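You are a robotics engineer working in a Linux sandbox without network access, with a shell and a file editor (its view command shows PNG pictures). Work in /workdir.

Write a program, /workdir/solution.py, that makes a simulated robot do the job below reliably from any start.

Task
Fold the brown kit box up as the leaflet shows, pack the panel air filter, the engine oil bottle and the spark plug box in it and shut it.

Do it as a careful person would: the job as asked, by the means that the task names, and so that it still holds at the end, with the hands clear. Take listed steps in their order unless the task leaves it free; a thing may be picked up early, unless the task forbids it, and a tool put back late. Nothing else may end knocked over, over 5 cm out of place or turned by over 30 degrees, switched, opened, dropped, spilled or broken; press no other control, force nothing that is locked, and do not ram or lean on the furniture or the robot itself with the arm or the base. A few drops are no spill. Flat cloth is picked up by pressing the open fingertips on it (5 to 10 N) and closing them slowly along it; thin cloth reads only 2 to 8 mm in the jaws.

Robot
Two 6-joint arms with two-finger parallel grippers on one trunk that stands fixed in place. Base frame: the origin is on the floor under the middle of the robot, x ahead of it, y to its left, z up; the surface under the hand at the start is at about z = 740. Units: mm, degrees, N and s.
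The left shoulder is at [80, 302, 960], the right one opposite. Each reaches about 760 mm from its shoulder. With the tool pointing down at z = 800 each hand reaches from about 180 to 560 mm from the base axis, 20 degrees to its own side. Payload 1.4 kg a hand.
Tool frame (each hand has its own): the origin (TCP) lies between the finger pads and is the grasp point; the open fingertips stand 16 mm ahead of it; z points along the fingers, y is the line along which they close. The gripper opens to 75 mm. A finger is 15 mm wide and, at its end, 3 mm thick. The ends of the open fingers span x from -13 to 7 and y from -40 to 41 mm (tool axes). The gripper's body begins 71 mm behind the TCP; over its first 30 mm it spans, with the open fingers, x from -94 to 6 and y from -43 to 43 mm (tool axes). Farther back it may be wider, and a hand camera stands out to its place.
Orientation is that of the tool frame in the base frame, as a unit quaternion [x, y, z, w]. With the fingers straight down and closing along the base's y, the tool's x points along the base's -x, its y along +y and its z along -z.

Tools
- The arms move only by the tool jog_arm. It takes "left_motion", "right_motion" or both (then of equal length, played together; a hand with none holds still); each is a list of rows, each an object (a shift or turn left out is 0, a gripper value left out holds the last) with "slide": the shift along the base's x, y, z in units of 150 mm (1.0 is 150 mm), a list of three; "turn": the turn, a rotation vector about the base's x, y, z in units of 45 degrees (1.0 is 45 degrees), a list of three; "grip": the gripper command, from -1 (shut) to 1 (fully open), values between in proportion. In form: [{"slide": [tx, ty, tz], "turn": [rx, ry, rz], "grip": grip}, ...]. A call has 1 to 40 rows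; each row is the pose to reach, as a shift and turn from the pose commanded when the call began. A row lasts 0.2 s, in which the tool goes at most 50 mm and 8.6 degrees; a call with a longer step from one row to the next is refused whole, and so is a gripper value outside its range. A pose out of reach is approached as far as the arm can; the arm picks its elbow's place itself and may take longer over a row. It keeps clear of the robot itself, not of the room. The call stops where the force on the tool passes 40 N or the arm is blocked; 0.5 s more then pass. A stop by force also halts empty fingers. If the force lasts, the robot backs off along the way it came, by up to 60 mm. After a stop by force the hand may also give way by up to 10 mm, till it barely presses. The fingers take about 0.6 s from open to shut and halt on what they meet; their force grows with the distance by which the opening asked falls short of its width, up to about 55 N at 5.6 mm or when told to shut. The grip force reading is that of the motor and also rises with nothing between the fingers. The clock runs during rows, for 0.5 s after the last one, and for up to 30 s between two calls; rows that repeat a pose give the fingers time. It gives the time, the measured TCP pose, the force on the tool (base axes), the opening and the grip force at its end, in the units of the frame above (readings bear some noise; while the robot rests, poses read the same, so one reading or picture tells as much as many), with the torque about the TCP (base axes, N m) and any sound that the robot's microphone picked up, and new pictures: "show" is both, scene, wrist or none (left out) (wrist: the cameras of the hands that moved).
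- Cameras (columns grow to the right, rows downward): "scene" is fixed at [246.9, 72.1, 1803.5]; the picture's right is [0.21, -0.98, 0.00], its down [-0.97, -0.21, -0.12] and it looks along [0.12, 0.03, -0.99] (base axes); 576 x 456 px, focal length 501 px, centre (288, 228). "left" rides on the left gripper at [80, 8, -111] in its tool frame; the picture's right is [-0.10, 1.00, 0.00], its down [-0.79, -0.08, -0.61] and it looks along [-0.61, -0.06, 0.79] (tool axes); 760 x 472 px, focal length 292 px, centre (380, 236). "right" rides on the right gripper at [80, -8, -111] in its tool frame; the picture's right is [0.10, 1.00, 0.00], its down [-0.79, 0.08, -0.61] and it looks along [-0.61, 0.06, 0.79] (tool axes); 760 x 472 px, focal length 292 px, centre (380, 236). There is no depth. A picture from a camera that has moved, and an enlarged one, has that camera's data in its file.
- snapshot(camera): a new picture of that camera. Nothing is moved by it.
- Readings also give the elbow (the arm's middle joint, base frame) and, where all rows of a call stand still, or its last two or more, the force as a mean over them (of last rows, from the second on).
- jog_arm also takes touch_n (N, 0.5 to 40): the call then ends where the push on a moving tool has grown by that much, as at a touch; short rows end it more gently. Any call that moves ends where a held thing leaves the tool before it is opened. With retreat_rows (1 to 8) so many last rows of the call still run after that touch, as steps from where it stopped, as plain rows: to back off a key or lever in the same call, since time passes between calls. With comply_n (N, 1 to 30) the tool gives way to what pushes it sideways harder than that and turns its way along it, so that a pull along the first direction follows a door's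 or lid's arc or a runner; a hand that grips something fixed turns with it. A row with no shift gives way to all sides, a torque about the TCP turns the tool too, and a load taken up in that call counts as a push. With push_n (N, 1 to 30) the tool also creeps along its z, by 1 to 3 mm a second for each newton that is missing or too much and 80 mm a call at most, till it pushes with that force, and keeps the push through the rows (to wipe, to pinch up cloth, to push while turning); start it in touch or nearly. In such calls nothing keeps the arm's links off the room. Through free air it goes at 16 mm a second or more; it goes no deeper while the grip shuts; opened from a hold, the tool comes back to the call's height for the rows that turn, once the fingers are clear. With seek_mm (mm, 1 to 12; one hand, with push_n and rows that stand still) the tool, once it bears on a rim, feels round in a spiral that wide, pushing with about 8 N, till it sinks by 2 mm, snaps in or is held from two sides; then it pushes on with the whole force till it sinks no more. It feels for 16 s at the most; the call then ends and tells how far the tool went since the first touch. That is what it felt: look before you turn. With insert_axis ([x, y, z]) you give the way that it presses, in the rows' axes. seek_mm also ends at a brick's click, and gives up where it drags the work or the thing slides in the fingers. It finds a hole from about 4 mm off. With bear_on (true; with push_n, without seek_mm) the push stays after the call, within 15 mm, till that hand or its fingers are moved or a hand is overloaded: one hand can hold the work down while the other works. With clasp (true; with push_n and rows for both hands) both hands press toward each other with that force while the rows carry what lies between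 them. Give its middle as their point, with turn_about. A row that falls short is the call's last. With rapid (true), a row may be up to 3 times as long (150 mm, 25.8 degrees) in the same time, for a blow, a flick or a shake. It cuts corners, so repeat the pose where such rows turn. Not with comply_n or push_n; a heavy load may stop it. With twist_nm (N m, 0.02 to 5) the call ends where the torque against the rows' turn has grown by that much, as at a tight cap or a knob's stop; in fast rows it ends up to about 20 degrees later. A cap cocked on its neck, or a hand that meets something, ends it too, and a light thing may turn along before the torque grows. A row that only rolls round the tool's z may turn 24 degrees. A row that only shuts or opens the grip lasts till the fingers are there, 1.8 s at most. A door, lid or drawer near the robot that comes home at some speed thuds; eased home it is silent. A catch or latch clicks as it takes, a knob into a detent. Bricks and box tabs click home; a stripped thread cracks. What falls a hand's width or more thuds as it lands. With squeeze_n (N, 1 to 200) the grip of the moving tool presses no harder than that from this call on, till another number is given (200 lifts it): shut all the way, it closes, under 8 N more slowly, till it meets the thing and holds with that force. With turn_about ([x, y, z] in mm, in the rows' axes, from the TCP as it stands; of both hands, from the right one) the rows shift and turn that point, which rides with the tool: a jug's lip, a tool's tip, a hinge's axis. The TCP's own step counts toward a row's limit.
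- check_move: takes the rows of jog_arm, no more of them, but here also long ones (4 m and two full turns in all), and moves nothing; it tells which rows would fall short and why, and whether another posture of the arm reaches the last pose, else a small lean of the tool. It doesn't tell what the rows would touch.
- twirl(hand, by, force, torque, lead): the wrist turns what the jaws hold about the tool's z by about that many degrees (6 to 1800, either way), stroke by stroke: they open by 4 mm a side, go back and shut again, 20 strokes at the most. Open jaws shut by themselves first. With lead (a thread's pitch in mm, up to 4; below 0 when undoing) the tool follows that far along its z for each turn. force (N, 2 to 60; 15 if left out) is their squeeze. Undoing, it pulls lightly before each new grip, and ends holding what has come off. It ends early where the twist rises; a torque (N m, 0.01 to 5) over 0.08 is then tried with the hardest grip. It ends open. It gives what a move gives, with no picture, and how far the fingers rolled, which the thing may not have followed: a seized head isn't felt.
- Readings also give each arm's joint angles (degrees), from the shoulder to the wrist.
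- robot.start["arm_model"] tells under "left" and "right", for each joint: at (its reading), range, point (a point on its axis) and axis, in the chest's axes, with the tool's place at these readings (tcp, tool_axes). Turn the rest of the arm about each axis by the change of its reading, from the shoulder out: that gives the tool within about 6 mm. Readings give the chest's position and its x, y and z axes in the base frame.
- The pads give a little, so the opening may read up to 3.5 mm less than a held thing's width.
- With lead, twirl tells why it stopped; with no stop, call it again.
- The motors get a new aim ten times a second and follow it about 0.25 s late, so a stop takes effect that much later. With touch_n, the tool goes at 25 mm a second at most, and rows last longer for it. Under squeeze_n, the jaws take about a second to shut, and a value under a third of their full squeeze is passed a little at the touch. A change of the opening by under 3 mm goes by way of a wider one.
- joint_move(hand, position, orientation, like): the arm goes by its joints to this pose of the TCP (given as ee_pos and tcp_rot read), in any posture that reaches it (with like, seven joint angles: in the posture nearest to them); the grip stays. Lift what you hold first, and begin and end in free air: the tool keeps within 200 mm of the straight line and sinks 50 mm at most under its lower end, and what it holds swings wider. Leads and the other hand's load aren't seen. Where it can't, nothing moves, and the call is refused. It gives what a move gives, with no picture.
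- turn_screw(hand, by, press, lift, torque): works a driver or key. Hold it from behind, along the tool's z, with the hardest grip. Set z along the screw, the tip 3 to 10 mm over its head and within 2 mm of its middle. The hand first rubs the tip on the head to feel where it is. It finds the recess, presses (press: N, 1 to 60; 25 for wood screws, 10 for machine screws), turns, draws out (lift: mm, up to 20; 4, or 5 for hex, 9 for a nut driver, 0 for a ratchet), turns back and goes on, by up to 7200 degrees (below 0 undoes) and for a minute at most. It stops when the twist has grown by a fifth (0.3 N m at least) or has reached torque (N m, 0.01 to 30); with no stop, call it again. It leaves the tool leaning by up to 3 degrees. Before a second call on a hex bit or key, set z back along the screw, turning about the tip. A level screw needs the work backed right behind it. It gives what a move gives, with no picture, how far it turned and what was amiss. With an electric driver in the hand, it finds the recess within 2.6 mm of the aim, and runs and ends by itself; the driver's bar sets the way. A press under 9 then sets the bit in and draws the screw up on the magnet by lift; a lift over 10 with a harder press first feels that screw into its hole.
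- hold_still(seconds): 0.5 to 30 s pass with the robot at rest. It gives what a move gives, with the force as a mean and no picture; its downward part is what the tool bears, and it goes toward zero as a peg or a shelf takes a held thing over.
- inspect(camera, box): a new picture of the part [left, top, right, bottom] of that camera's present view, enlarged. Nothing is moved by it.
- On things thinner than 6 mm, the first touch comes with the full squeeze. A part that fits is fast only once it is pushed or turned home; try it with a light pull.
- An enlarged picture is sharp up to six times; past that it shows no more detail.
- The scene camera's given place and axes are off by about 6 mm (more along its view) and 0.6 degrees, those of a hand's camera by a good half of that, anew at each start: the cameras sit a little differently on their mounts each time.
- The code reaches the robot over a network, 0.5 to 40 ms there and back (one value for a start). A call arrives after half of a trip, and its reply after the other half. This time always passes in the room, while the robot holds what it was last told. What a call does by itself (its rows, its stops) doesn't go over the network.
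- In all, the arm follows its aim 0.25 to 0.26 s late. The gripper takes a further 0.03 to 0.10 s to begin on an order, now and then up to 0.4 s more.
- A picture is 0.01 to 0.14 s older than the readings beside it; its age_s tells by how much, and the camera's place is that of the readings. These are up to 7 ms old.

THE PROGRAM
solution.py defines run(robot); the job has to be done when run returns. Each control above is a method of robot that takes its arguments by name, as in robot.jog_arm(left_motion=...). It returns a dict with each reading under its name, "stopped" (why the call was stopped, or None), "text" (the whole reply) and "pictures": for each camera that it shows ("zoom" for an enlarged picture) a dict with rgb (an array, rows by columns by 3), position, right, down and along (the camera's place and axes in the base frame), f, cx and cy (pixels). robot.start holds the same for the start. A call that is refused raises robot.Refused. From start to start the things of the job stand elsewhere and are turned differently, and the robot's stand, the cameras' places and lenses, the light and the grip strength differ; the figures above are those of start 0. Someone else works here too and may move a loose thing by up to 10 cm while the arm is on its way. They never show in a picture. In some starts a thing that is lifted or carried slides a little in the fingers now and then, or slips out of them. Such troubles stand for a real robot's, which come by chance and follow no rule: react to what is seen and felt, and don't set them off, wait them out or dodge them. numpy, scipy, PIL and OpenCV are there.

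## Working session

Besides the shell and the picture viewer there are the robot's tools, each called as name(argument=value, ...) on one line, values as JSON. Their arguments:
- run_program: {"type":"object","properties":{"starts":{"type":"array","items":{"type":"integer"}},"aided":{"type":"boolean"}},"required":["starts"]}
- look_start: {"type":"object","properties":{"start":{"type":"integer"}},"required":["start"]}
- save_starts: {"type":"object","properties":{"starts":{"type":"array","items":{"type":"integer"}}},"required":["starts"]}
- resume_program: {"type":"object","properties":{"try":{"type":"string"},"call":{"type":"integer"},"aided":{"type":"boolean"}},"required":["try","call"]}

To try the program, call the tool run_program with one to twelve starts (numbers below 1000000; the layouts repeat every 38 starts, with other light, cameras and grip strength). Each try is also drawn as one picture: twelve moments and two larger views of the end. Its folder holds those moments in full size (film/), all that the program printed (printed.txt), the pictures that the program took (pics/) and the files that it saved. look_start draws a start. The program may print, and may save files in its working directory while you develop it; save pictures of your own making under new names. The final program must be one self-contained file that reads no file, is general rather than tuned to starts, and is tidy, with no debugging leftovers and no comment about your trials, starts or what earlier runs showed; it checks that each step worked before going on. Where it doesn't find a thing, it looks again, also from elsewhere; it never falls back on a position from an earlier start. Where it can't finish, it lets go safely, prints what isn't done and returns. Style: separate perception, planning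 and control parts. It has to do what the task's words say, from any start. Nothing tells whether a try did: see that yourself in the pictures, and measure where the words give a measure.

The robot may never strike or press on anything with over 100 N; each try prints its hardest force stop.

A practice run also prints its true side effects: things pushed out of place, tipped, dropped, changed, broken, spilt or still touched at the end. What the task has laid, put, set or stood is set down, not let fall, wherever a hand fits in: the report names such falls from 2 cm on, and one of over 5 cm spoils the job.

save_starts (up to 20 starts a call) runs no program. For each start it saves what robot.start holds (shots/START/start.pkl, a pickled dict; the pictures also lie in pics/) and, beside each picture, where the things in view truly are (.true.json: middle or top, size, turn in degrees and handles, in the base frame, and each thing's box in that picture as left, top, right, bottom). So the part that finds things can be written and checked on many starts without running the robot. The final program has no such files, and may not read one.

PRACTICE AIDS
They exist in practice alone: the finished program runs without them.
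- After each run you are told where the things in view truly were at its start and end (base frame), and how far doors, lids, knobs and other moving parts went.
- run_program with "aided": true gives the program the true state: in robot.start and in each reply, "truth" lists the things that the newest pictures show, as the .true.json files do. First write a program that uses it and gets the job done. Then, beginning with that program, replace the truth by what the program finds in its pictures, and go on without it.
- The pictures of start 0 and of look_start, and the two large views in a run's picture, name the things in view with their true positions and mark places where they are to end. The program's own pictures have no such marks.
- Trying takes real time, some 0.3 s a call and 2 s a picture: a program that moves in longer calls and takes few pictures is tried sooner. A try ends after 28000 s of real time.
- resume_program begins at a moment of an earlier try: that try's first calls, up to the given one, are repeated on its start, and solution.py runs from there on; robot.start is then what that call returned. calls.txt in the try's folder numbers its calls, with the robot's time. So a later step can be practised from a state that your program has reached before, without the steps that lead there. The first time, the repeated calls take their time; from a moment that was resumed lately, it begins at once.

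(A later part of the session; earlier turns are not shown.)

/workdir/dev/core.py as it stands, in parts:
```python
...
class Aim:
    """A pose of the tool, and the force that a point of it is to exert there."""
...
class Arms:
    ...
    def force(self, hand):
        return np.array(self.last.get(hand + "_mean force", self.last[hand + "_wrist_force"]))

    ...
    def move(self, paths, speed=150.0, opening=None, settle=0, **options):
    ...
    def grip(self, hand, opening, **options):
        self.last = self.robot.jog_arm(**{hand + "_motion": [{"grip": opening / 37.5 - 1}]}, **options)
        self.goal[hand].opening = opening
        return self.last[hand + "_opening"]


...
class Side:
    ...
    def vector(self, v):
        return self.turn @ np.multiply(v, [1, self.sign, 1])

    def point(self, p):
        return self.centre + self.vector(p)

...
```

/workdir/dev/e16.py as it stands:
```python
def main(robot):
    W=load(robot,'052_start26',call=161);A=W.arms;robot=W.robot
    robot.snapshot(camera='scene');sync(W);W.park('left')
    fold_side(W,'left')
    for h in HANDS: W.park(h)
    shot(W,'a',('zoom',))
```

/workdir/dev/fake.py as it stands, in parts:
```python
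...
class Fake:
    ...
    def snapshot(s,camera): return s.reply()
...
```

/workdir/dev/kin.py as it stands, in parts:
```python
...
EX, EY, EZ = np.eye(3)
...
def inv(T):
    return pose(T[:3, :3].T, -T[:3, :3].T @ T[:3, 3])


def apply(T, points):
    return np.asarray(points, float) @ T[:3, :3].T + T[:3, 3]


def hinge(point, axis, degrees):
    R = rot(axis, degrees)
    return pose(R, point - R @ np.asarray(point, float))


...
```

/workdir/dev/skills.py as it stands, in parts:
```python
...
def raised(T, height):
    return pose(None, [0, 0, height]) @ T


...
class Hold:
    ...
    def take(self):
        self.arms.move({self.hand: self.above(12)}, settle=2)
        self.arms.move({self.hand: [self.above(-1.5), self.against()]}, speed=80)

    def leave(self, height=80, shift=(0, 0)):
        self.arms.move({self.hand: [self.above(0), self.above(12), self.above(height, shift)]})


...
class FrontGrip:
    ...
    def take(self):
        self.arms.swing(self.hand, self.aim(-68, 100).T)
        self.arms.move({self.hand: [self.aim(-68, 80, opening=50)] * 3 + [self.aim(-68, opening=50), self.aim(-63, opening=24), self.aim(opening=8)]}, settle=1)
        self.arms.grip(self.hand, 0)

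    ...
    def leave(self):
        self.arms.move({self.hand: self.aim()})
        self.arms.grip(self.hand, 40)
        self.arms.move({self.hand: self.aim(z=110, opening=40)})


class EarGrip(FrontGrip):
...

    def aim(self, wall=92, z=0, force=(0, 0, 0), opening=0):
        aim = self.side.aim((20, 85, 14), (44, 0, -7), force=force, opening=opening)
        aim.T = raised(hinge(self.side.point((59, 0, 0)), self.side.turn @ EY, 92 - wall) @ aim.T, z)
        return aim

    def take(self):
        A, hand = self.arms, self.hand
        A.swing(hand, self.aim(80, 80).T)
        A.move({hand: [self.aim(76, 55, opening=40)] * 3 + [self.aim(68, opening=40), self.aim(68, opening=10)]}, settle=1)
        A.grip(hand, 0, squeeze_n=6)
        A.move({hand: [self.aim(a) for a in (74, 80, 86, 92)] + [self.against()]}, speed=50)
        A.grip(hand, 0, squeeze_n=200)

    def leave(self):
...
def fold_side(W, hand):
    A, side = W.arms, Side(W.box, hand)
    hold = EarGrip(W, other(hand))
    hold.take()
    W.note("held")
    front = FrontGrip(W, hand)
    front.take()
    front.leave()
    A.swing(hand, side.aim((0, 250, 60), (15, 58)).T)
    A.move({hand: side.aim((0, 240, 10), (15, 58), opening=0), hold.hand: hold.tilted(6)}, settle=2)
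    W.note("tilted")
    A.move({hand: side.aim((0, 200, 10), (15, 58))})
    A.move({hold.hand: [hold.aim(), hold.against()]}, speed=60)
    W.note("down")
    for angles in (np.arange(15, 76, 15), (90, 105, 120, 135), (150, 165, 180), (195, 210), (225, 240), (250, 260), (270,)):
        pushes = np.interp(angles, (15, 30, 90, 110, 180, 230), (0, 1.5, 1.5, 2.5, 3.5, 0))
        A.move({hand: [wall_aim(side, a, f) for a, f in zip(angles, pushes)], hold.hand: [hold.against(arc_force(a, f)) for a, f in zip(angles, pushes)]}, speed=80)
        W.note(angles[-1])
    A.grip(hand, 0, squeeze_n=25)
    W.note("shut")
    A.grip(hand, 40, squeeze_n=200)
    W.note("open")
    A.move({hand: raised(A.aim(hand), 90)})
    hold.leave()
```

```bash
cd /workdir; python3 - <<'E'
s=open('dev/skills.py').read()
s=s.replace('''    def aim(self, wall=92, z=0, force=(0, 0, 0), opening=0):
        aim = self.side.aim((20, 85, 14), (44, 0, -7), force=force, opening=opening)
        aim.T = raised(hinge(self.side.point((59, 0, 0)), self.side.turn @ EY, 92 - wall) @ aim.T, z)
        return aim
''','''    def aim(self, wall=87.5, z=0, force=(0, 0, 0), opening=0):
        corner = self.side.point((59, 88, 0))
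        T = hinge(corner, self.side.turn @ EY, 92 - wall) @ self.side.aim((24, 85, 16), (46, 0, -7)).T
        return Aim(raised(T, z), self.side.vector(force), apply(inv(T), corner), opening)

    def against(self, force=(0, 0, 0)):
        return self.aim(force=(0, 0.7 * force[1], -6))
''')
s=s.replace('''[self.aim(a) for a in (74, 80, 86, 92)] + [self.against()]}, speed=50)
        A.grip(hand, 0, squeeze_n=200)
''','''[self.aim(a) for a in (74, 80, 86, 92)] + [self.aim(92, -3), self.aim(92)]}, speed=50)
        A.grip(hand, 0, squeeze_n=200)
        A.move({hand: self.against()})
''')
s=s.replace('''    front.take()
    front.leave()
''','''    front.take()
    W.robot.snapshot(camera=hand)
    W.note("front")
    front.leave()
    W.note("front left")
''')
open('dev/skills.py','w').write(s)
E
./mk dev/e16.py
```

```text
dry ok 40 s
```

resume_program(try="052_start26", call=161, aided=true)

```text
start 26: the program ran to its end; ended at 306 s after 27 calls; force stops 0; side effects: kit box right back ear is still touched; kit box left side is still touched; kit box left inner is still touched; picture: runs/056_start26/film.png
truly, at the start (base frame, mm): brown kit box middle [351.0, -29.0, 741.0], turned -103.0 degrees; panel air filter middle [518.0, 199.0, 750.0], turned 10.0 degrees; brown kit box inside top [355.0, -29.0, 743.0], turned -103.0 degrees; engine oil bottle middle [455.0, -308.0, 752.0], turned 67.0 degrees; spark plug box middle [294.0, 295.0, 752.0], turned -84.0 degrees; brown kit box right outer wall middle [324.0, -148.0, 741.0], turned to -0.0 degrees (shut 90.0, open 0.0); brown kit box right wall top middle [317.0, -180.0, 741.0], turned to 0.0 degrees (shut 90.0, open 0.0); brown kit box right front ear middle [241.0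, -123.0, 741.0], turned to -0.0 degrees (shut 90.0, open 0.0); brown kit box right inner wall middle [310.0, -211.0, 741.0], turned to 0.0 degrees (shut 90.0, open 0.0); brown kit box right back ear middle [410.0, -161.0, 741.0], turned to 0.0 degrees (shut 90.0, open 0.0); brown kit box front wall middle [265.0, -10.0, 741.0], turned to 0.0 degrees (shut 90.0, open 0.0); brown kit box back wall middle [437.0, -48.0, 741.0], turned to -0.0 degrees (shut 90.0, open 0.0); brown kit box left front ear middle [292.0, 104.0, 741.0], turned to -0.0 degrees (shut 90.0, open 0.0); brown kit box right lid wing middle [500.0, -168.0, 741.0], turned to 0.0 degrees (shut 90.0, open 0.0); brown kit box lid middle [521.0, -67.0, 741.0], turned to -0.0 degrees (shut 90.0, open 0.0); brown kit box left outer wall middle [378.0, 91.0, 741.0], turned to -0.0 degrees (shut 90.0, open 0.0)
truly, at the end (base frame, mm): brown kit box middle [416.0, 0.0, 742.0], turned -89.0 degrees; panel air filter middle [519.0, 238.0, 750.0], turned -2.0 degrees; engine oil bottle middle [447.0, -327.0, 752.0], turned 72.0 degrees; spark plug box middle [294.0, 295.0, 752.0], turned -84.0 degrees; brown kit box left inner wall middle [414.0, 86.0, 773.0], turned to 109.5 degrees (shut 90.0, open 0.0); brown kit box left outer wall middle [414.0, 93.0, 771.0], turned to 89.9 degrees (shut 90.0, open 0.0); brown kit box right back ear middle [452.0, -85.0, 771.0], turned to 98.6 degrees (shut 90.0, open 0.0); brown kit box left wall top middle [414.0, 90.0, 801.0], turned to 69.3 degrees (shut 90.0, open 0.0); brown kit box left front ear middle [378.0, 89.0, 772.0], turned to 89.6 degrees (shut 90.0, open 0.0); brown kit box left back ear middle [448.0, 91.0, 770.0], turned to 89.6 degrees (shut 90.0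, open 0.0); brown kit box right front ear middle [381.0, -86.0, 772.0], turned to 101.3 degrees (shut 90.0, open 0.0); brown kit box right outer wall middle [418.0, -123.0, 742.0], turned to 0.7 degrees (shut 90.0, open 0.0); brown kit box right wall top middle [419.0, -155.0, 743.0], turned to 1.0 degrees (shut 90.0, open 0.0); brown kit box back wall middle [476.0, 1.0, 771.0], turned to 88.0 degrees (shut 90.0, open 0.0); brown kit box right lid wing middle [482.0, -102.0, 859.0], turned to 0.0 degrees (shut 90.0, open 0.0); brown kit box left lid wing middle [478.0, 105.0, 858.0], turned to 0.0 degrees (shut 90.0, open 0.0)
truly, parts that move: brown kit box right outer wall turns from 90 (shut) to 0 (open) degrees: -0 at the start, -0 to 2.5 on the way, 0.7 at the end; brown kit box right wall top turns from 90 (shut) to 0 (open) degrees: 0 at the start, 0 to 1 on the way, 1 at the end; brown kit box right front ear turns from 90 (shut) to 0 (open) degrees: -0 at the start, -0 to 101.7 on the way, 101.3 at the end; brown kit box right inner wall turns from 90 (shut) to 0 (open) degrees: 0 at the start, 0 to 0.7 on the way, 0.7 at the end; brown kit box right back ear turns from 90 (shut) to 0 (open) degrees: 0 at the start, 0 to 100.7 on the way, 98.6 at the end; brown kit box front wall turns from 90 (shut) to 0 (open) degrees: 0 at the start, 0 to 89.2 on the way, 84.1 at the end; brown kit box back wall turns from 90 (shut) to 0 (open) degrees: -0 at the start, -0 to 92 on the way, 88 at the end; brown kit box left front ear turns from 90 (shut) to 0 (open) degrees: -0 at the start, -0 to 109.3 on the way, 89.6 at the end
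```

```bash
cd /workdir; ./lg
```

```text
runs/056_start26
162 sync box [414, 3, 742] -90 t0 F=75 B=68 lid=-1 tuck=-1 LFe=102 RFe=102 LBe=100
169 held r e[-1 0 -1] F[1 0 -4] o2.1 box [414, 4, 742] -89 t0 F=75 B=88 lid=-1 LFe=102 RFe=101 LBe=100 RBe=97
173 front l e[1 0 0] F[2 -1 -1] o2.5 r e[-1 0 -1] F[0 0 -5] o2.1 box [414, 4, 742] -89 t0 F=89 B=88 LFe=102 RFe=101 LBe=100 RBe=97
176 front left l e[0 0 -1] F[0 1 2] o40.5 r e[-1 0 -1] F[1 0 -4] o2.1 box [414, 4, 741] -89 t0 F=84 B=87 lid=-1 LFe=102 RFe=101 RBe=97
178 tilted l e[-1 -1 0] F[1 0 -1] o0.0 r e[-2 2 -1] F[0 1 0] o2.1 box [415, 3, 757] -91 t7 F=84 B=83 RFe=101 RBe=96 Ro=2 Rt=1 Ri=1
180 down l e[0 -1 -1] F[1 0 0] o0.0 r e[-2 1 -1] F[3 -2 -8] o2.1 box [416, 3, 742] -91 t0 F=84 B=87 RFe=101 RBe=96 Lo=8 Lt=5 Li=4 Ro=1 Rt=1 Ri=1
181 75 l e[-1 -1 1] F[-2 -1 2] o0.0 r e[-2 0 -2] F[2 -3 -6] o2.1 box [416, 3, 742] -90 t0 B=87 LFe=102 RFe=102 RBe=97 Lo=69 Lt=8 Li=7 Ro=1 Rt=1
182 135 l e[-2 -4 1] F[3 -2 -3] o20.6 r e[0 -2 -1] F[0 1 -7] o2.1 box [414, 2, 741] -89 t0 B=88 LFe=102 RFe=102 LBe=100 RBe=98 Lo=91 Lt=30 Li=14 Ro=1 Rt=1
183 180 l e[-1 1 -1] F[1 -1 -2] o58.8 r e[0 0 -1] F[1 -1 -8] o2.1 box [414, 2, 741] -89 t0 B=88 LFe=102 RFe=102 LBe=100 RBe=98 Lo=89 Lt=76 Li=12 Ro=1 Rt=1
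184 210 l e[2 -5 4] F[4 -1 -7] o48.9 r e[0 1 -1] F[2 0 -7] o2.1 box [414, 2, 741] -89 t0 F=86 B=88 LFe=109 RFe=102 LBe=105 RBe=98 Lo=91 Lt=65 Li=49 Ro=1 Rt=1
185 240 l e[4 -2 3] F[0 0 -4] o31.1 r e[0 0 -1] F[1 0 -9] o2.1 box [414, 1, 741] -89 t0 F=84 B=88 LFe=92 RFe=101 LBe=94 RBe=98 Lo=90 Lt=88 Li=60 Ro=1 Rt=1
186 260 l e[6 -6 9] F[6 0 -19] o19.3 r e[0 0 -1] F[-2 1 -5] o2.1 box [414, 1, 741] -89 t0 F=84 B=88 LFe=92 RFe=101 LBe=93 RBe=98 Lo=90 Lt=85 Li=78 Ro=1 Rt=1
run:986 main:1023 fold_side:828 move:368 RuntimeError('stopped in row 1 (left hand): the held thing left the tool; the commanded pose is now the measured one')
last call 187
real 82
```

```bash
cd /workdir && ls && wc -l dev/*.py && cat mk lg && cat dev/core.py
```

```text
dev
lg
mk
pics
runs
shots
solution.py
start0
tmp
   39 dev/box.py
  288 dev/core.py
   16 dev/e1.py
   25 dev/e10.py
   23 dev/e11.py
   17 dev/e12.py
   19 dev/e13.py
   24 dev/e14.py
   13 dev/e15.py
    6 dev/e16.py
   12 dev/e17.py
   20 dev/e2.py
   10 dev/e3.py
   32 dev/e4.py
   19 dev/e5.py
   15 dev/e6.py
   31 dev/e7.py
   25 dev/e8.py
   23 dev/e9.py
   29 dev/e_cal.py
   29 dev/fake.py
   48 dev/flat.py
   82 dev/geom.py
  102 dev/harness.py
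  116 dev/kin.py
  344 dev/skills.py
 1407 total
#!/bin/bash
cd /workdir; cat dev/kin.py dev/flat.py dev/box.py dev/core.py dev/skills.py dev/geom.py dev/harness.py "$@" > solution.py; python3 -c "import solution"
python3 dev/fake.py 2>&1 | tail -${N:-12}
#!/bin/bash
cd /workdir; rm -f tmp/a.png; d=${1:-$(ls -d runs/* | tail -1)}; echo $d; cut -c1-260 $d/log.txt | tail -${N:-70}
python3 - <<E
import glob,cv2,numpy as np
F=sorted(glob.glob('$d/s_*.png'))[-12:]
if F:
    I=[cv2.putText(cv2.imread(f),f.split('/s_')[1][:-4],(5,20),0,.7,(0,255,255),2) for f in F];w=max(i.shape[1] for i in I)
    I=[np.pad(i,((0,0),(0,w-i.shape[1]),(0,0))) for i in I];n=3 if w<700 else 1 if len(I)<4 else 2
    n=min(n,len(I));I+=[I[0]*0]*(-len(I)%n);M=np.vstack([np.hstack(I[k:k+n]) for k in range(0,len(I),n)])
    s=min(1,1300/M.shape[1],1000/M.shape[0]);cv2.imwrite('tmp/a.png',cv2.resize(M,None,fx=s,fy=s,interpolation=cv2.INTER_AREA))
E
LINK_MASSES = ((1, 1.5, (80, 0, 132)), (2, 1.0, (200, 0, 318)), (3, 0.47, (380, 0, 360)),
               (4, 0.4, (402, 0, 326)), (5, 0.7, (480, 0, 320)))
DOWN = tool_rot(-EZ, -EX)
TABLE = 740.0


def gravity_torques(hand, q):
    links, (points, axes) = link_poses(hand, q), arm_axes(hand)
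    torques, mass, moment = np.zeros(6), 0.0, np.zeros(3)
    for j, m, centre in LINK_MASSES[::-1]:
        mass += m
        moment += m * apply(links[j], np.add(centre, [0, 300 * SIDE[hand], 960]))
        lever, axis = moment - mass * apply(links[j], points[j]), links[j][:3, :3] @ axes[j]
        torques[j] = 9.81e-3 * (lever[0] * axis[1] - lever[1] * axis[0])
    return torques


def small_pose(x):
    return pose(rotvec(np.radians(x[3:6])), x[:3])


def pose_gap(A, B):
    D = inv(A) @ B
    return np.r_[D[:3, 3], np.degrees(log_rot(D[:3, :3]))]


class ArmModel:
    MEAN = np.r_[np.zeros(18), 0, 0.02, 0.06, 0.4, 0.3, 0]
    SPREAD = np.r_[20, 20, 10, 1, 1, 0.3, 2, 1, 1, 4, 4, 4, 4, 4, 6, 0.35, 0.35, 0.35, 0.01, 0.02, 0.04, 0.1, 0.2, 0.01]

    def __init__(self, hand, start):
        self.hand, self.views = hand, []
        self.given_mount = inv(read_pose(start, hand)) @ cam_pose(start["pictures"][hand])
        self.set(self.MEAN)

    def set(self, x):
        shoulder = pose(None, [60, 300 * SIDE[self.hand], 920])
        self.x, self.base = x, shoulder @ small_pose(x[:6]) @ inv(shoulder)
        self.mount = self.given_mount @ small_pose(x[12:18])

    def bend(self, torques):
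        return self.x[6:12] + self.x[18:24] * torques + 0.08 * np.tanh(torques / 0.03) * [0, 0, 0, 1, 1, 0]

    def tool(self, q, torques=None):
        torques = gravity_torques(self.hand, q) if torques is None else torques
        return self.base @ forward(self.hand, q + self.bend(torques))

    def joints(self, T):
        q = inverse(self.hand, inv(self.base) @ T)
        return None if q is None else q - self.bend(gravity_torques(self.hand, q - self.x[6:12]))

    def margin(self, T):
        q = inverse(self.hand, inv(self.base) @ T)
        if q is None:
            return -99.0
        q = q - self.x[6:12]
        return min(np.min(q - Q_LOW), np.min(Q_HIGH - q), q[2] - 25, 110 - abs(q[5]))

    def learn(self, q, camera):
        self.views.append((q, gravity_torques(self.hand, q), camera))

        def misfit(x):
            self.set(x)
            gaps = [pose_gap(self.tool(q, t), c @ inv(self.mount)) for q, t, c in self.views]
            return np.r_[np.ravel(gaps / np.array([0.5, 0.5, 0.4, 0.12, 0.12, 0.12])), (x - self.MEAN) / self.SPREAD]

        fit = least_squares(misfit, self.x + 1e-3, method="lm", x_scale=self.SPREAD)
        self.set(fit.x)
        return fit.fun[:-len(self.x)].reshape(-1, 6)


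def blend(A, B, t):
    return pose(rotvec(t * log_rot(B[:3, :3] @ A[:3, :3].T)) @ A[:3, :3], A[:3, 3] + t * (B[:3, 3] - A[:3, 3]))


def at(R, place, point=(0, 0, 16)):
    return pose(R, np.asarray(place, float) - R @ np.asarray(point, float))


MOTOR_GIVE = np.array([0.17, 0.15, 0.11, 3.4, 4.3, 4.8])
LINK_GIVE = np.array([0.12, 0.03, 0.10, 0.35, 0.4, 0.45])
DEAD_BAND = np.array([0.08, 0.18, 0.16, 0.3, 0.33, 0.35])


def joint_torques(hand, q, wrench):
    return wrench @ jacobian(hand, q, forward(hand, q)[:3, 3]) / 1000


class Aim:
    """A pose of the tool, and the force that a point of it is to exert there."""

    def __init__(self, T, force=(0, 0, 0), point=(0, 0, 16), opening=None):
        self.T, self.opening = T, opening
        self.wrench = np.r_[force, np.cross(T[:3, :3] @ np.asarray(point, float), force)]

    def toward(self, other, t):
        between = Aim(blend(self.T, other.T, t), opening=self.opening + t * (other.opening - self.opening))
        between.wrench = self.wrench + t * (other.wrench - self.wrench)
        return between


class Arms:
    def __init__(self, robot):
        self.robot, self.last = robot, robot.start
        self.model = {h: ArmModel(h, robot.start) for h in HANDS}
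        self.command = {h: read_pose(robot.start, h) for h in HANDS}
        self.goal = {h: Aim(self.where(h), opening=75) for h in HANDS}
        self.lead = {h: (self.q(h), np.zeros(6)) for h in HANDS}

    def q(self, hand):
        return inverse(hand, read_pose(self.last, hand))

    def where(self, hand):
        q = self.q(hand)
        felt = np.r_[self.force(hand), np.multiply(self.last[hand + "_ft_torque"], 1000)]
        felt *= max(0, 1 - 2 / (np.linalg.norm(felt[:3]) + 1e-6))
        return self.model[hand].tool(q + joint_torques(hand, q, felt) * LINK_GIVE)

    def aim(self, hand):
        return self.goal[hand].T

    def force(self, hand):
        return np.array(self.last.get(hand + "_mean force", self.last[hand + "_wrist_force"]))

    def order(self, hand, aim):
        q = self.model[hand].joints(aim.T)
        before, lead = self.lead[hand]
        lead = np.clip(lead + 2 * (q - before), -DEAD_BAND, DEAD_BAND)
        self.lead[hand] = q, lead
        return forward(hand, q + lead + joint_torques(hand, q, aim.wrench) * (MOTOR_GIVE + LINK_GIVE))

    def swing(self, hand, T):
        q = self.model[hand].joints(T)
        C = forward(hand, q)
        self.last = self.robot.joint_move(hand=hand, position=C[:3, 3].tolist(), like=np.insert(q, 2, 0).tolist(),
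                                          orientation=Rotation.from_matrix(C[:3, :3]).as_quat().tolist())
        self.command[hand], self.goal[hand] = C, Aim(T, opening=self.goal[hand].opening)

    def move(self, paths, speed=150.0, opening=None, settle=0, **options):
        paths = {h: [self.goal[h]] + [a if isinstance(a, Aim) else Aim(a, opening=(opening or {}).get(h)) for a in (p if isinstance(p, list) else [p])] for h, p in paths.items()}
        rows = {h: [] for h in paths}
        for k in range(1, len(next(iter(paths.values())))):
            gaps = [pose_gap(p[k - 1].T, p[k].T) for p in paths.values()]
            step = min(speed / 5, 42)
            loads = [np.linalg.norm((p[k].wrench - p[k - 1].wrench)[:3]) for p in paths.values()]
            n = int(np.ceil(max(max((np.linalg.norm(g[:3]) + 2 * f) / step, np.linalg.norm(g[3:]) / min(7.0, step) + f / 8, 0.1) for g, f in zip(gaps, loads))))
            for h, p in paths.items():
                if p[k].opening is None:
                    p[k].opening = p[k - 1].opening
                rows[h] += [p[k - 1].toward(p[k], (i + 1) / n) for i in range(n)]
        rows = {h: r + r[-1:] * settle for h, r in rows.items()}
        for k in range(0, len(next(iter(rows.values()))), 40):
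            motions, ends = {}, {}
            for h, r in rows.items():
                C, motions[h + "_motion"] = self.command[h], []
                for aim in r[k:k + 40]:
                    T = self.order(h, aim)
                    motions[h + "_motion"].append({"slide": ((T[:3, 3] - C[:3, 3]) / 150).tolist(), "grip": aim.opening / 37.5 - 1,
                                                   "turn": (log_rot(T[:3, :3] @ C[:3, :3].T) / (np.pi / 4)).tolist()})
                ends[h] = T, aim
            self.last = self.robot.jog_arm(**motions, **options)
            for h in ends:
                self.command[h], self.goal[h] = ends[h]
            if self.last["stopped"] or any("out of reach" in key for key in self.last):
                raise RuntimeError(self.last["stopped"] or "short")
        return True

    def grip(self, hand, opening, **options):
        self.last = self.robot.jog_arm(**{hand + "_motion": [{"grip": opening / 37.5 - 1}]}, **options)
        self.goal[hand].opening = opening
        return self.last[hand + "_opening"]


def colour_masks(rgb):
    im = cv2.GaussianBlur(rgb.astype('f4'), (0, 0), .7)
    r, g, b = im[..., 0], im[..., 1], im[..., 2]
    return (r > 1.08 * g) & (r < 1.6 * g) & (g > 1.12 * b) & (r > 80), (g > 1.15 * r) & (b > 1.1 * r) & (g > 45)


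def search_blank(p, C, yaws, cell=4.0):
    X, Y = np.meshgrid(np.arange(-150, 1050, cell), np.arange(-650, 650, cell))
    Pc = apply(inv(C), np.dstack([X, Y, np.full_like(X, TABLE + CARD)]))
    uv = project(p, Pc).astype('f4')
    uv[Pc[..., 2] < 30] = -9
    card, teal = colour_masks(p['rgb'])
    seen = cv2.remap((1.3 * card - 0.7 * teal - 0.3).astype('f4'), uv[..., 0], uv[..., 1], cv2.INTER_LINEAR)
    n, best = int(320 / cell), (-1, None)
    for yaw in yaws:
        shape = np.zeros((2 * n + 1, 2 * n + 1), 'u1')
        cv2.fillPoly(shape, [np.round((OUTLINE @ rot(EZ, yaw)[:2, :2].T / cell + n) * 16).astype('i4')], 1, shift=4)
        template = 2 * shape.astype('f4') - cv2.dilate(shape, np.ones((11, 11), 'u1'))
        _, score, _, (i, j) = cv2.minMaxLoc(cv2.matchTemplate(seen, template, cv2.TM_CCORR))
        score /= np.abs(template).sum()
        if score > best[0]:
            best = (score, pose(rot(EZ, yaw), [X[j + n, i + n], Y[j + n, i + n], TABLE + CARD / 2]))
    return best


def planar(x):
    return pose(rot(EZ, x[2]), [x[0], x[1], 0])


def fit_flat_planar(p, C, B, reaches):
    for reach in reaches:
        P, uv, n = flat_matches(p, inv(C) @ B, reach)
        o = least_squares(lambda x: ((project(p, apply(inv(C) @ B @ planar(x), P)) - uv) * n).sum(1), np.zeros(3), loss='cauchy', f_scale=reach / 6)
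        B = B @ planar(o.x)
    return B


def yaw_of(T):
    return np.degrees(np.arctan2(T[1, 0], T[0, 0]))


class World:
    def __init__(self, robot):
        self.robot, self.arms = robot, Arms(robot)
        self.lens = {k: robot.start['pictures']['scene'][k] for k in ('f', 'cx', 'cy')}
        self.scene = cam_pose(robot.start['pictures']['scene'])

    def zoom(self, points):
        uv = project(self.lens, apply(inv(self.scene), points))
        lo, hi = np.maximum(uv.min(0) - 8, 0), np.minimum(uv.max(0) + 8, [2 * self.lens['cx'], 2 * self.lens['cy']])
        return self.robot.inspect(camera='scene', box=[int(v) for v in np.r_[lo, hi]])['pictures']['zoom']

    def park(self, h):
        self.arms.swing(h, pose(DOWN, [200, 500 * SIDE[h], 1000]))

    def calibrate(self):
        A = self.arms
        for h in HANDS:
            self.park(h)
        p = self.robot.snapshot(camera='scene')['pictures']['scene']
        score, B = search_blank(p, self.scene, range(0, 360, 4))
        B = fit_flat_planar(p, self.scene, B, (10, 5, 3))
        z = self.zoom(apply(B, np.c_[OUTLINE, np.zeros(len(OUTLINE))]))
        B = fit_flat_planar(z, self.scene, B, (8, 4))
        C0 = self.scene
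        for reach in (6, 3):
            P, uv, n = flat_matches(z, inv(self.scene) @ B, reach)
            o = least_squares(lambda x: np.r_[((project(z, apply(inv(C0 @ small_pose(x)) @ B, P)) - uv) * n).sum(1) / .4, x / [6, 6, 12, .6, .6, .6]], np.zeros(6), loss='soft_l1')
            self.scene = C0 @ small_pose(o.x)
        print('blank', score, B[:3, 3], yaw_of(B), len(P), o.x)
        B = anchor(self, B)
        self.box = B
        for h in HANDS:
            s = SIDE[h]
            for k, (tilt, turn, roll) in enumerate([(15, 0, 0), (15, 0, 70), (15, 0, -70), (30, 50, 0), (30, -50, 30), (40, 0, 90), (40, 0, -90)]):
                c = apply(B, [0, 40, 0])
                head = np.degrees(np.arctan2(c[1] - 300 * s, c[0] - 60))
                R = rot(EZ, head + turn) @ rot(EY, -tilt) @ rot(EZ, roll - turn) @ DOWN
                look = R @ unit([-.35, 0, .93])
                T = at(R, c - look * 300, (80, 0, -111))
                T[2, 3] = max(T[2, 3], TABLE + 110)
                while A.model[h].margin(T) < 8:
                    T[:3, 3] -= 10 * rot(EZ, head)[:, 0]
                A.swing(h, T)
                A.move({h: T}, show='wrist')
                p = A.last['pictures'][h]
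                C = A.where(h) @ A.model[h].mount
                Bs = search_blank(p, C, yaw_of(B) + np.arange(-12, 13, 3))[1] if k == 0 else B
                M, m, e = fit_flat(p, inv(C) @ Bs)
                r = A.model[h].learn(A.q(h), B @ inv(M))
            print(h, np.abs(r).max(0).round(1), A.model[h].x[:18].round(1))
            self.park(h)


class Side:
    """One hand's view of the box: u away from the robot, v toward that hand's side, z up from the creases."""

    def __init__(self, box, hand):
        yaw = yaw_of(box)
        self.hand, self.sign = hand, SIDE[hand]
        self.turn, self.centre = rot(EZ, yaw - 90 * round(yaw / 90)), box[:3, 3]

    def vector(self, v):
        return self.turn @ np.multiply(v, [1, self.sign, 1])

    def point(self, p):
        return self.centre + self.vector(p)

    def stance(self, pitch=0, lean=0, turn=0, roll=0):
        s = -self.sign
        return self.turn @ rot(EZ, s * turn) @ rot(EX, s * lean) @ rot(EY, -pitch) @ rot(EZ, s * roll) @ DOWN

    def aim(self, place, stance, point=(0, 0, 16), force=(0, 0, 0), opening=None):
        point = np.multiply(point, [1, self.sign, 1])
        return Aim(at(self.stance(*stance), self.point(place), point), self.vector(force), point, opening)
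```

```bash
cd /workdir && cat dev/skills.py
```

```text
def sd(a):
    return np.sin(np.radians(a))


def cd(a):
    return np.cos(np.radians(a))


def other(hand):
    return HANDS[hand == "left"]


NOOKS = {"notch": ((0, -112), (0, -1)), "front ear": ((151, -67), (0.7, -0.7)), "back ear": ((151, 67), (0.7, 0.7)),
         "wing": ((108, 124), (0.92, 0.4)), "tuck": ((88, 230), (0.8, 0.6))}
NOOK_PAIRS = (("front ear", "tuck"), ("front ear", "back ear"), ("front ear", "wing"), ("notch", "tuck"))
HAND_CORNERS = np.array([(x, y, z) for x, y0, z in ((6, 45, -55), (-94, 45, -55), (-94, 45, -101), (6, 45, -101), (97, 22, -104), (97, 22, -134), (-10, 35, -190))
                         for y in (y0, -y0)] + [(6, 0, 16)], float)


def reachable(arms, hand, T, margin=5):
    corners = apply(T, HAND_CORNERS)
    plate = np.hypot((corners[:, 0] - 150).clip(0), (abs(corners[:, 2] - 830) - 45).clip(0))
    return plate.min() > 25 and arms.model[hand].margin(T) > margin


def table_touch(hand, place):
    tilt = np.clip((np.hypot(place[0] - 60, place[1] - 300 * SIDE[hand]) - 420) / 4.5, 0, 50)
    return at(rot(EY, -tilt) @ rot(EZ, -90 * SIDE[hand]) @ DOWN, np.add(place, EZ * 1.5 * sd(tilt)))


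def plan_slide(arms, box, goal):
    middle = pose(None, [0, 55, 0])
    stations = [blend(box @ middle, goal @ middle, t) @ inv(middle) for t in np.linspace(0, 1, 13)]
    best = (0, None)
    for first, second in NOOK_PAIRS:
        for mirror in (1, -1):
            nooks = [np.array(NOOKS[first]) * [mirror, 1], np.array(NOOKS[second]) * [-mirror, 1]]
            for held in (dict(zip(HANDS, nooks)), dict(zip(HANDS, nooks[::-1]))):
                def touch(station, gap=-4, height=0):
                    return {h: table_touch(h, apply(station, [*(n[0] + gap * n[1]), height - CARD / 2])) for h, n in held.items()}
                steps, skew = [], 0
                for station in stations:
                    T = touch(station)
                    across = unit(T["left"][:3, 3] - T["right"][:3, 3])[1]
                    if across < 0.55 or not all(reachable(arms, h, P) for h, P in touch(station, 12, 45).items()):
                        break
                    steps, skew = steps + [T], max(skew, 1 - across)
                score = len(steps) - skew - 0.3 * (first == "notch" or second == "wing")
                if len(steps) > 1 and score > best[0]:
                    end = stations[len(steps) - 1]
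                    best = score, (touch(box, 14), steps, touch(end, 14))
    return best[1]


def raised(T, height):
    return pose(None, [0, 0, height]) @ T


def feel_table(A, poses):
    """Lowers the fingertips from just above the given poses; gives how much higher than there the table is."""
    A.move({h: raised(T, 3) for h, T in poses.items()}, speed=40)
    free, found = {h: A.force(h)[2] for h in poses}, {}
    for depth in (-2.5, -4.5, -7):
        A.move({h: raised(T, depth) for h, T in poses.items() if h not in found}, speed=20)
        for h in set(poses) - set(found):
            push = A.force(h)[2] - free[h]
            height = A.model[h].tool(A.q(h))[2, 3] - poses[h][2, 3]
            if push > 3.5 or height - depth > 1.8 or depth < -6:
                found[h] = height + 0.08 * push
        if len(found) == len(poses):
            break
    return found


def slide_blank(W, goal):
    A = W.arms
    first, along, last = plan_slide(A, W.box, goal)
    for h in HANDS:
        A.swing(h, raised(first[h], 75))
    A.move({h: raised(first[h], 10) for h in HANDS}, opening={h: 0 for h in HANDS}, settle=3)
    level = feel_table(A, first)
    A.move({h: [raised(step[h], level[h] - 0.2) for step in [first] + along] for h in HANDS}, speed=60)
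    A.move({h: [raised(blend(along[-1][h], last[h], 0.5), 3), raised(last[h], 50)] for h in HANDS})


def arc(u, hinge_at, radius, angle, behind=0.0):
    return np.array([u, hinge_at + radius * cd(angle) + behind * sd(angle), radius * sd(angle) - behind * cd(angle)])


def arc_force(angle, turning, inward=0.0):
    return np.array([0, -turning * sd(angle) - inward * cd(angle), turning * cd(angle) - inward * sd(angle)])


class Hold:
    def __init__(self, W, hand, u, v, stance, point=(6, 0, 16), press=20):
        self.arms, self.hand, self.side = W.arms, hand, Side(W.box, hand)
        self.place, self.stance, self.point, self.press = np.array([u, v, CARD / 2]), stance, point, press

    def above(self, height, shift=(0, 0)):
        return self.side.aim(self.place + [*shift, height], self.stance, self.point, opening=0)

    def against(self, force=(0, 0, 0), share=0.7):
        return self.side.aim(self.place, self.stance, self.point, (-share * force[0], share * force[1], -self.press), 0)

    def take(self):
        self.arms.move({self.hand: self.above(12)}, settle=2)
        self.arms.move({self.hand: [self.above(-1.5), self.against()]}, speed=80)

    def leave(self, height=80, shift=(0, 0)):
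        self.arms.move({self.hand: [self.above(0), self.above(12), self.above(height, shift)]})


def pry(W, hand, hold, u, hinge_at, length, lift, stages, curl=0.0):
    A, side = W.arms, Side(W.box, hand)

    def tip(angle, gap=0, height=0, force=(0, 0, 0)):
        radius = length * (1 - curl * (angle / 40) ** 2) + gap
        return side.aim(arc(u, hinge_at, radius, angle, CARD / 2) + height * EZ, (0, 5.5), (0, 20, 16), force, 40)

    A.swing(hand, tip(0, 6, 70).T)
    A.move({hand: tip(0, 5, 10)}, settle=1)
    level = feel_table(A, {hand: tip(0, 5).T})[hand]
    for top, thrust in stages:
        A.move({hand: [tip(0, 5, level - 1), tip(0, -8, level - 1)]}, speed=40)
        angles = np.r_[0, np.linspace(0, top, 5)]
        forces = [arc_force(a, lift * min(1, a / 14) - 3 * (a == 0), thrust) for a in angles]
        A.move({hand: [tip(a, 0, level, f) for a, f in zip(angles, forces)], hold.hand: [hold.against(f) for f in forces]}, speed=90)
        W.note("pried")
        A.move({hand: [tip(top / 3, force=arc_force(0, 0, thrust / 2)), tip(top / 4, 8)], hold.hand: [hold.against()] * 2}, speed=80)
        W.note("set")


class Pusher:
    """A shut hand whose tip gets under the front or back wall and turns it about its crease."""

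    def __init__(self, W, hand, last_lean, u=-20):
        self.W, self.arms, self.hand, self.side = W, W.arms, hand, Side(W.box, hand)
        self.last_lean, self.u = last_lean, u

    def tip(self, v, z, lean=58, force=(0, 0, 0)):
        return self.side.aim((self.u, v, z), (20, lean), (3, 0, 16), force, 0)

    def behind(self, angle, force=(0, 0, 0), radius=49):
        return self.tip(*arc(0, 59, radius, angle, 4)[1:], np.interp(angle, (20, 138), (58, self.last_lean)), force)

    def wedge(self, hold):
        self.arms.move({self.hand: self.tip(126, 3)}, speed=80)
        self.arms.move({self.hand: [self.tip(116, 3), self.tip(108, 4)], hold.hand: [hold.against(), hold.against((0, -8, 0))]}, speed=60)
        self.W.note("in")

    def turn(self, hold, first, last):
        angles = np.linspace(first, last, 2 + int((last - first) / 10))
        forces = [arc_force(a, min(5.3, (a - first) / 4 + 1)) for a in angles]
        self.arms.move({self.hand: [self.behind(a, f) for a, f in zip(angles, forces)], hold.hand: [hold.against(f) for f in forces]}, speed=80)
        self.W.note(last)

    def release(self, hold, last):
        angles = np.linspace(last, 0.45 * last, 6)[1:]
        self.arms.move({self.hand: [self.behind(a) for a in angles], hold.hand: [hold.against() for a in angles]}, speed=100)
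        self.W.note("back")


def fold_back_wall(W, hand):
    A, push = W.arms, Pusher(W, hand, 35)
    hold = Hold(W, other(hand), -10, 5, (0, 50), (0, 2, 16))
    A.move({hand: [push.side.aim((-20, 330, 40), (0, 10), (0, 20, 16)), push.tip(310, 20, 50), push.tip(300, 8), push.tip(255, 12)]})
    A.move({hand: [push.tip(*arc(0, 117, r, a, 3)[1:]) for a, r in ((20, 140), (40, 140), (58, 130), (66, 95), (66, 40))]})
    W.note("up")
    push.wedge(hold)
    push.turn(hold, 12, 80)
    push.release(hold, 80)
    hold.leave(15)
    hold = Hold(W, hold.hand, -10, 45, (0, 54), (0, 2, 16))
    hold.take()
    push.turn(hold, 40, 145)
    hold.leave(25, (0, 30))
    W.note("left")
    A.move({hold.hand: [hold.side.aim(arc(-10, -14, 95, a, 3) + 36 * EZ, (10, 70), opening=0) for a in (15, 35, 55, 70)]})
    W.note("lid back")
    A.last = W.robot.hold_still(seconds=3)
    A.move({hold.hand: hold.above(40, (0, 30))})
    hold.take()
    push.release(hold, 145)
    A.move({hand: [push.tip(140, 30), push.tip(260, 80, 40)]})
    hold.leave(70, (0, 100))


def fold_front_wall(W, hand):
    A, push = W.arms, Pusher(W, hand, 52, -30)
    hold = Hold(W, other(hand), -30, 10, (28, 0))
    A.move({hold.hand: [hold.side.aim((-60, 260, 260), (28, 20)), hold.above(250)]})
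    hold.take()
    W.note("held")
    A.move({hand: push.tip(140, 25)})
    push.wedge(hold)
    push.turn(hold, 12, 145)
    A.last = W.robot.hold_still(seconds=8)
    push.release(hold, 145)
    A.move({hand: [push.tip(140, 40), push.tip(200, 120, 40)]})
    hold.leave(100)


def carry_by_front_wall(W, hand, goal, wall=86):
    A, side = W.arms, Side(W.box, hand)

    def grasp(height, t=0):
        return blend(W.box, goal, t) @ inv(W.box) @ side.aim((-40, -59 - height * cd(wall), height * sd(wall)), (25, wall - 90)).T

    A.move({hand: grasp(90)}, opening={hand: 60})
    A.move({hand: grasp(30)})
    A.grip(hand, 0)
    W.note("gripped")
    A.move({hand: [grasp(31, t) for t in np.linspace(0, 1, 9)]}, speed=80)
    W.note("carried")
    A.grip(hand, 50)
    A.move({hand: grasp(120, 1)})
    W.box = goal


def ear_point(end, wall, angle, radius, height, behind):
    """A place behind the outer face of the front (end -1) or back (end 1) ear."""
    inward, out = radius * sd(angle) - behind * cd(angle), radius * cd(angle) + behind * sd(angle)
    return np.array([end * (59 + height * cd(wall) - inward * sd(wall)), 90 + out, height * sd(wall) + inward * cd(wall)])


EAR_STANCES = {1: ((10, 35, 35, 38), (55, 45, 20, 5), (0, 0, 0, 0), (0, -15, -45, -60)),
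               -1: ((35, 25, 5, -5), (10, 20, 25, 24), (0, 0, 0, 0), (-60, -55, -40, -20))}


def ear_aim(side, end, angle, push=0):
    stance = [np.interp(angle, (0, 60, 110, 150), v) for v in EAR_STANCES[end]]
    place = ear_point(end, 80 - 4 * end, angle, np.interp(angle, (60, 110), (44, 41)), np.interp(angle, (80, 140), (24, 10)), 4)
    return side.aim(place, stance, force=(-end * push * cd(angle), -push * sd(angle), 0), opening=0)


def fold_ears(W, hand):
    A, side = W.arms, Side(W.box, hand)
    for end in (1, -1):
        start = ear_aim(side, end, -25).T
        near = pose(None, side.vector((0, 30, 0) if end > 0 else (0, 0, 50))) @ start
        if end > 0:
            A.swing(hand, raised(start, 30) @ pose(None, [0, 0, -60]))
        A.move({hand: [near, start]}, opening={hand: 0})
        for angles in (range(-10, 100, 15), range(110, 171, 15)):
            A.move({hand: [ear_aim(side, end, a, np.clip(a / 15, 0, 1.5)) for a in angles]})
            W.note(angles[-1])
        A.last = W.robot.hold_still(seconds=6)
        if end > 0:
            A.move({hand: [ear_aim(side, end, a) for a in range(150, 59, -15)] + [side.aim((0, 150, 80), (30, 30))]})
        else:
            A.move({hand: [raised(ear_aim(side, end, a).T, z) for a, z in ((150, 8), (130, 18), (110, 20), (90, 22), (90, 70))]})
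        W.note("back")


def wall_aim(side, angle, push=0):
    """Angles up to 90 raise the outer wall; the next 180 roll the inner wall over."""
    over = max(angle - 90, 0)
    place = arc(0, 93.2, 58, min(angle, 90)) + arc(0, 0, 6.8, angle - over / 2) + arc(0, 0, 43, angle, np.interp(angle, (150, 200), (4, 1.4)))
    opening = np.interp(angle, (110, 160), (0, 1)) * (np.interp(angle, (180, 230), (104, 95)) - place[1])
    stance = np.interp(angle, (20, 130), (15, 34)), np.interp(angle, (20, 90, 170, 215), (58, 45, 15, 0))
    return side.aim(place, stance, (0, -max(opening, 0) / 2, 16), arc_force(angle, push), max(opening, 0))


class FrontGrip:
    """A hand that holds the box by its front wall, on its own side of the notch."""

    def __init__(self, W, hand):
        self.arms, self.hand, self.side = W.arms, hand, Side(W.box, hand)

    def aim(self, u=-59, z=30, force=(0, 0, 0), opening=0):
        return self.side.aim((u, 42, z), (0, 35, 0, 90), force=force, opening=opening)

    def take(self):
        self.arms.swing(self.hand, self.aim(-68, 100).T)
        self.arms.move({self.hand: [self.aim(-68, 80, opening=50)] * 3 + [self.aim(-68, opening=50), self.aim(-63, opening=24), self.aim(opening=8)]}, settle=1)
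        self.arms.grip(self.hand, 0)

    def tilted(self, angle):
        return hinge(self.side.point((0, 215, 0)), -self.side.sign * self.side.vector(EX), angle) @ self.aim().T

    def against(self, force=(0, 0, 0)):
        return self.aim(force=(0, 0.7 * force[1], -10))

    def leave(self):
        self.arms.move({self.hand: self.aim()})
        self.arms.grip(self.hand, 40)
        self.arms.move({self.hand: self.aim(z=110, opening=40)})


class EarGrip(FrontGrip):
    """A hand that holds the box by the back ear on its own side, and so keeps the back wall upright."""

    def aim(self, wall=87.5, z=0, force=(0, 0, 0), opening=0):
        corner = self.side.point((59, 88, 0))
        T = hinge(corner, self.side.turn @ EY, 92 - wall) @ self.side.aim((24, 85, 16), (46, 0, -7)).T
        return Aim(raised(T, z), self.side.vector(force), apply(inv(T), corner), opening)

    def against(self, force=(0, 0, 0)):
        return self.aim(force=(0, 0.7 * force[1], -6))

    def take(self):
        A, hand = self.arms, self.hand
        A.swing(hand, self.aim(80, 80).T)
        A.move({hand: [self.aim(76, 55, opening=40)] * 3 + [self.aim(68, opening=40), self.aim(68, opening=10)]}, settle=1)
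        A.grip(hand, 0, squeeze_n=6)
        A.move({hand: [self.aim(a) for a in (74, 80, 86, 92)] + [self.aim(92, -3), self.aim(92)]}, speed=50)
        A.grip(hand, 0, squeeze_n=200)
        A.move({hand: self.against()})

    def leave(self):
        self.arms.move({self.hand: self.aim()})
        self.arms.grip(self.hand, 36)
        self.arms.move({self.hand: self.aim(z=70, opening=36)})


def fold_side(W, hand):
    A, side = W.arms, Side(W.box, hand)
    hold = EarGrip(W, other(hand))
    hold.take()
    W.note("held")
    front = FrontGrip(W, hand)
    front.take()
    W.robot.snapshot(camera=hand)
    W.note("front")
    front.leave()
    W.note("front left")
    A.swing(hand, side.aim((0, 250, 60), (15, 58)).T)
    A.move({hand: side.aim((0, 240, 10), (15, 58), opening=0), hold.hand: hold.tilted(6)}, settle=2)
    W.note("tilted")
    A.move({hand: side.aim((0, 200, 10), (15, 58))})
    A.move({hold.hand: [hold.aim(), hold.against()]}, speed=60)
    W.note("down")
    for angles in (np.arange(15, 76, 15), (90, 105, 120, 135), (150, 165, 180), (195, 210), (225, 240), (250, 260), (270,)):
        pushes = np.interp(angles, (15, 30, 90, 110, 180, 230), (0, 1.5, 1.5, 2.5, 3.5, 0))
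        A.move({hand: [wall_aim(side, a, f) for a, f in zip(angles, pushes)], hold.hand: [hold.against(arc_force(a, f)) for a, f in zip(angles, pushes)]}, speed=80)
        W.note(angles[-1])
    A.grip(hand, 0, squeeze_n=25)
    W.note("shut")
    A.grip(hand, 40, squeeze_n=200)
    W.note("open")
    A.move({hand: raised(A.aim(hand), 90)})
    hold.leave()
```

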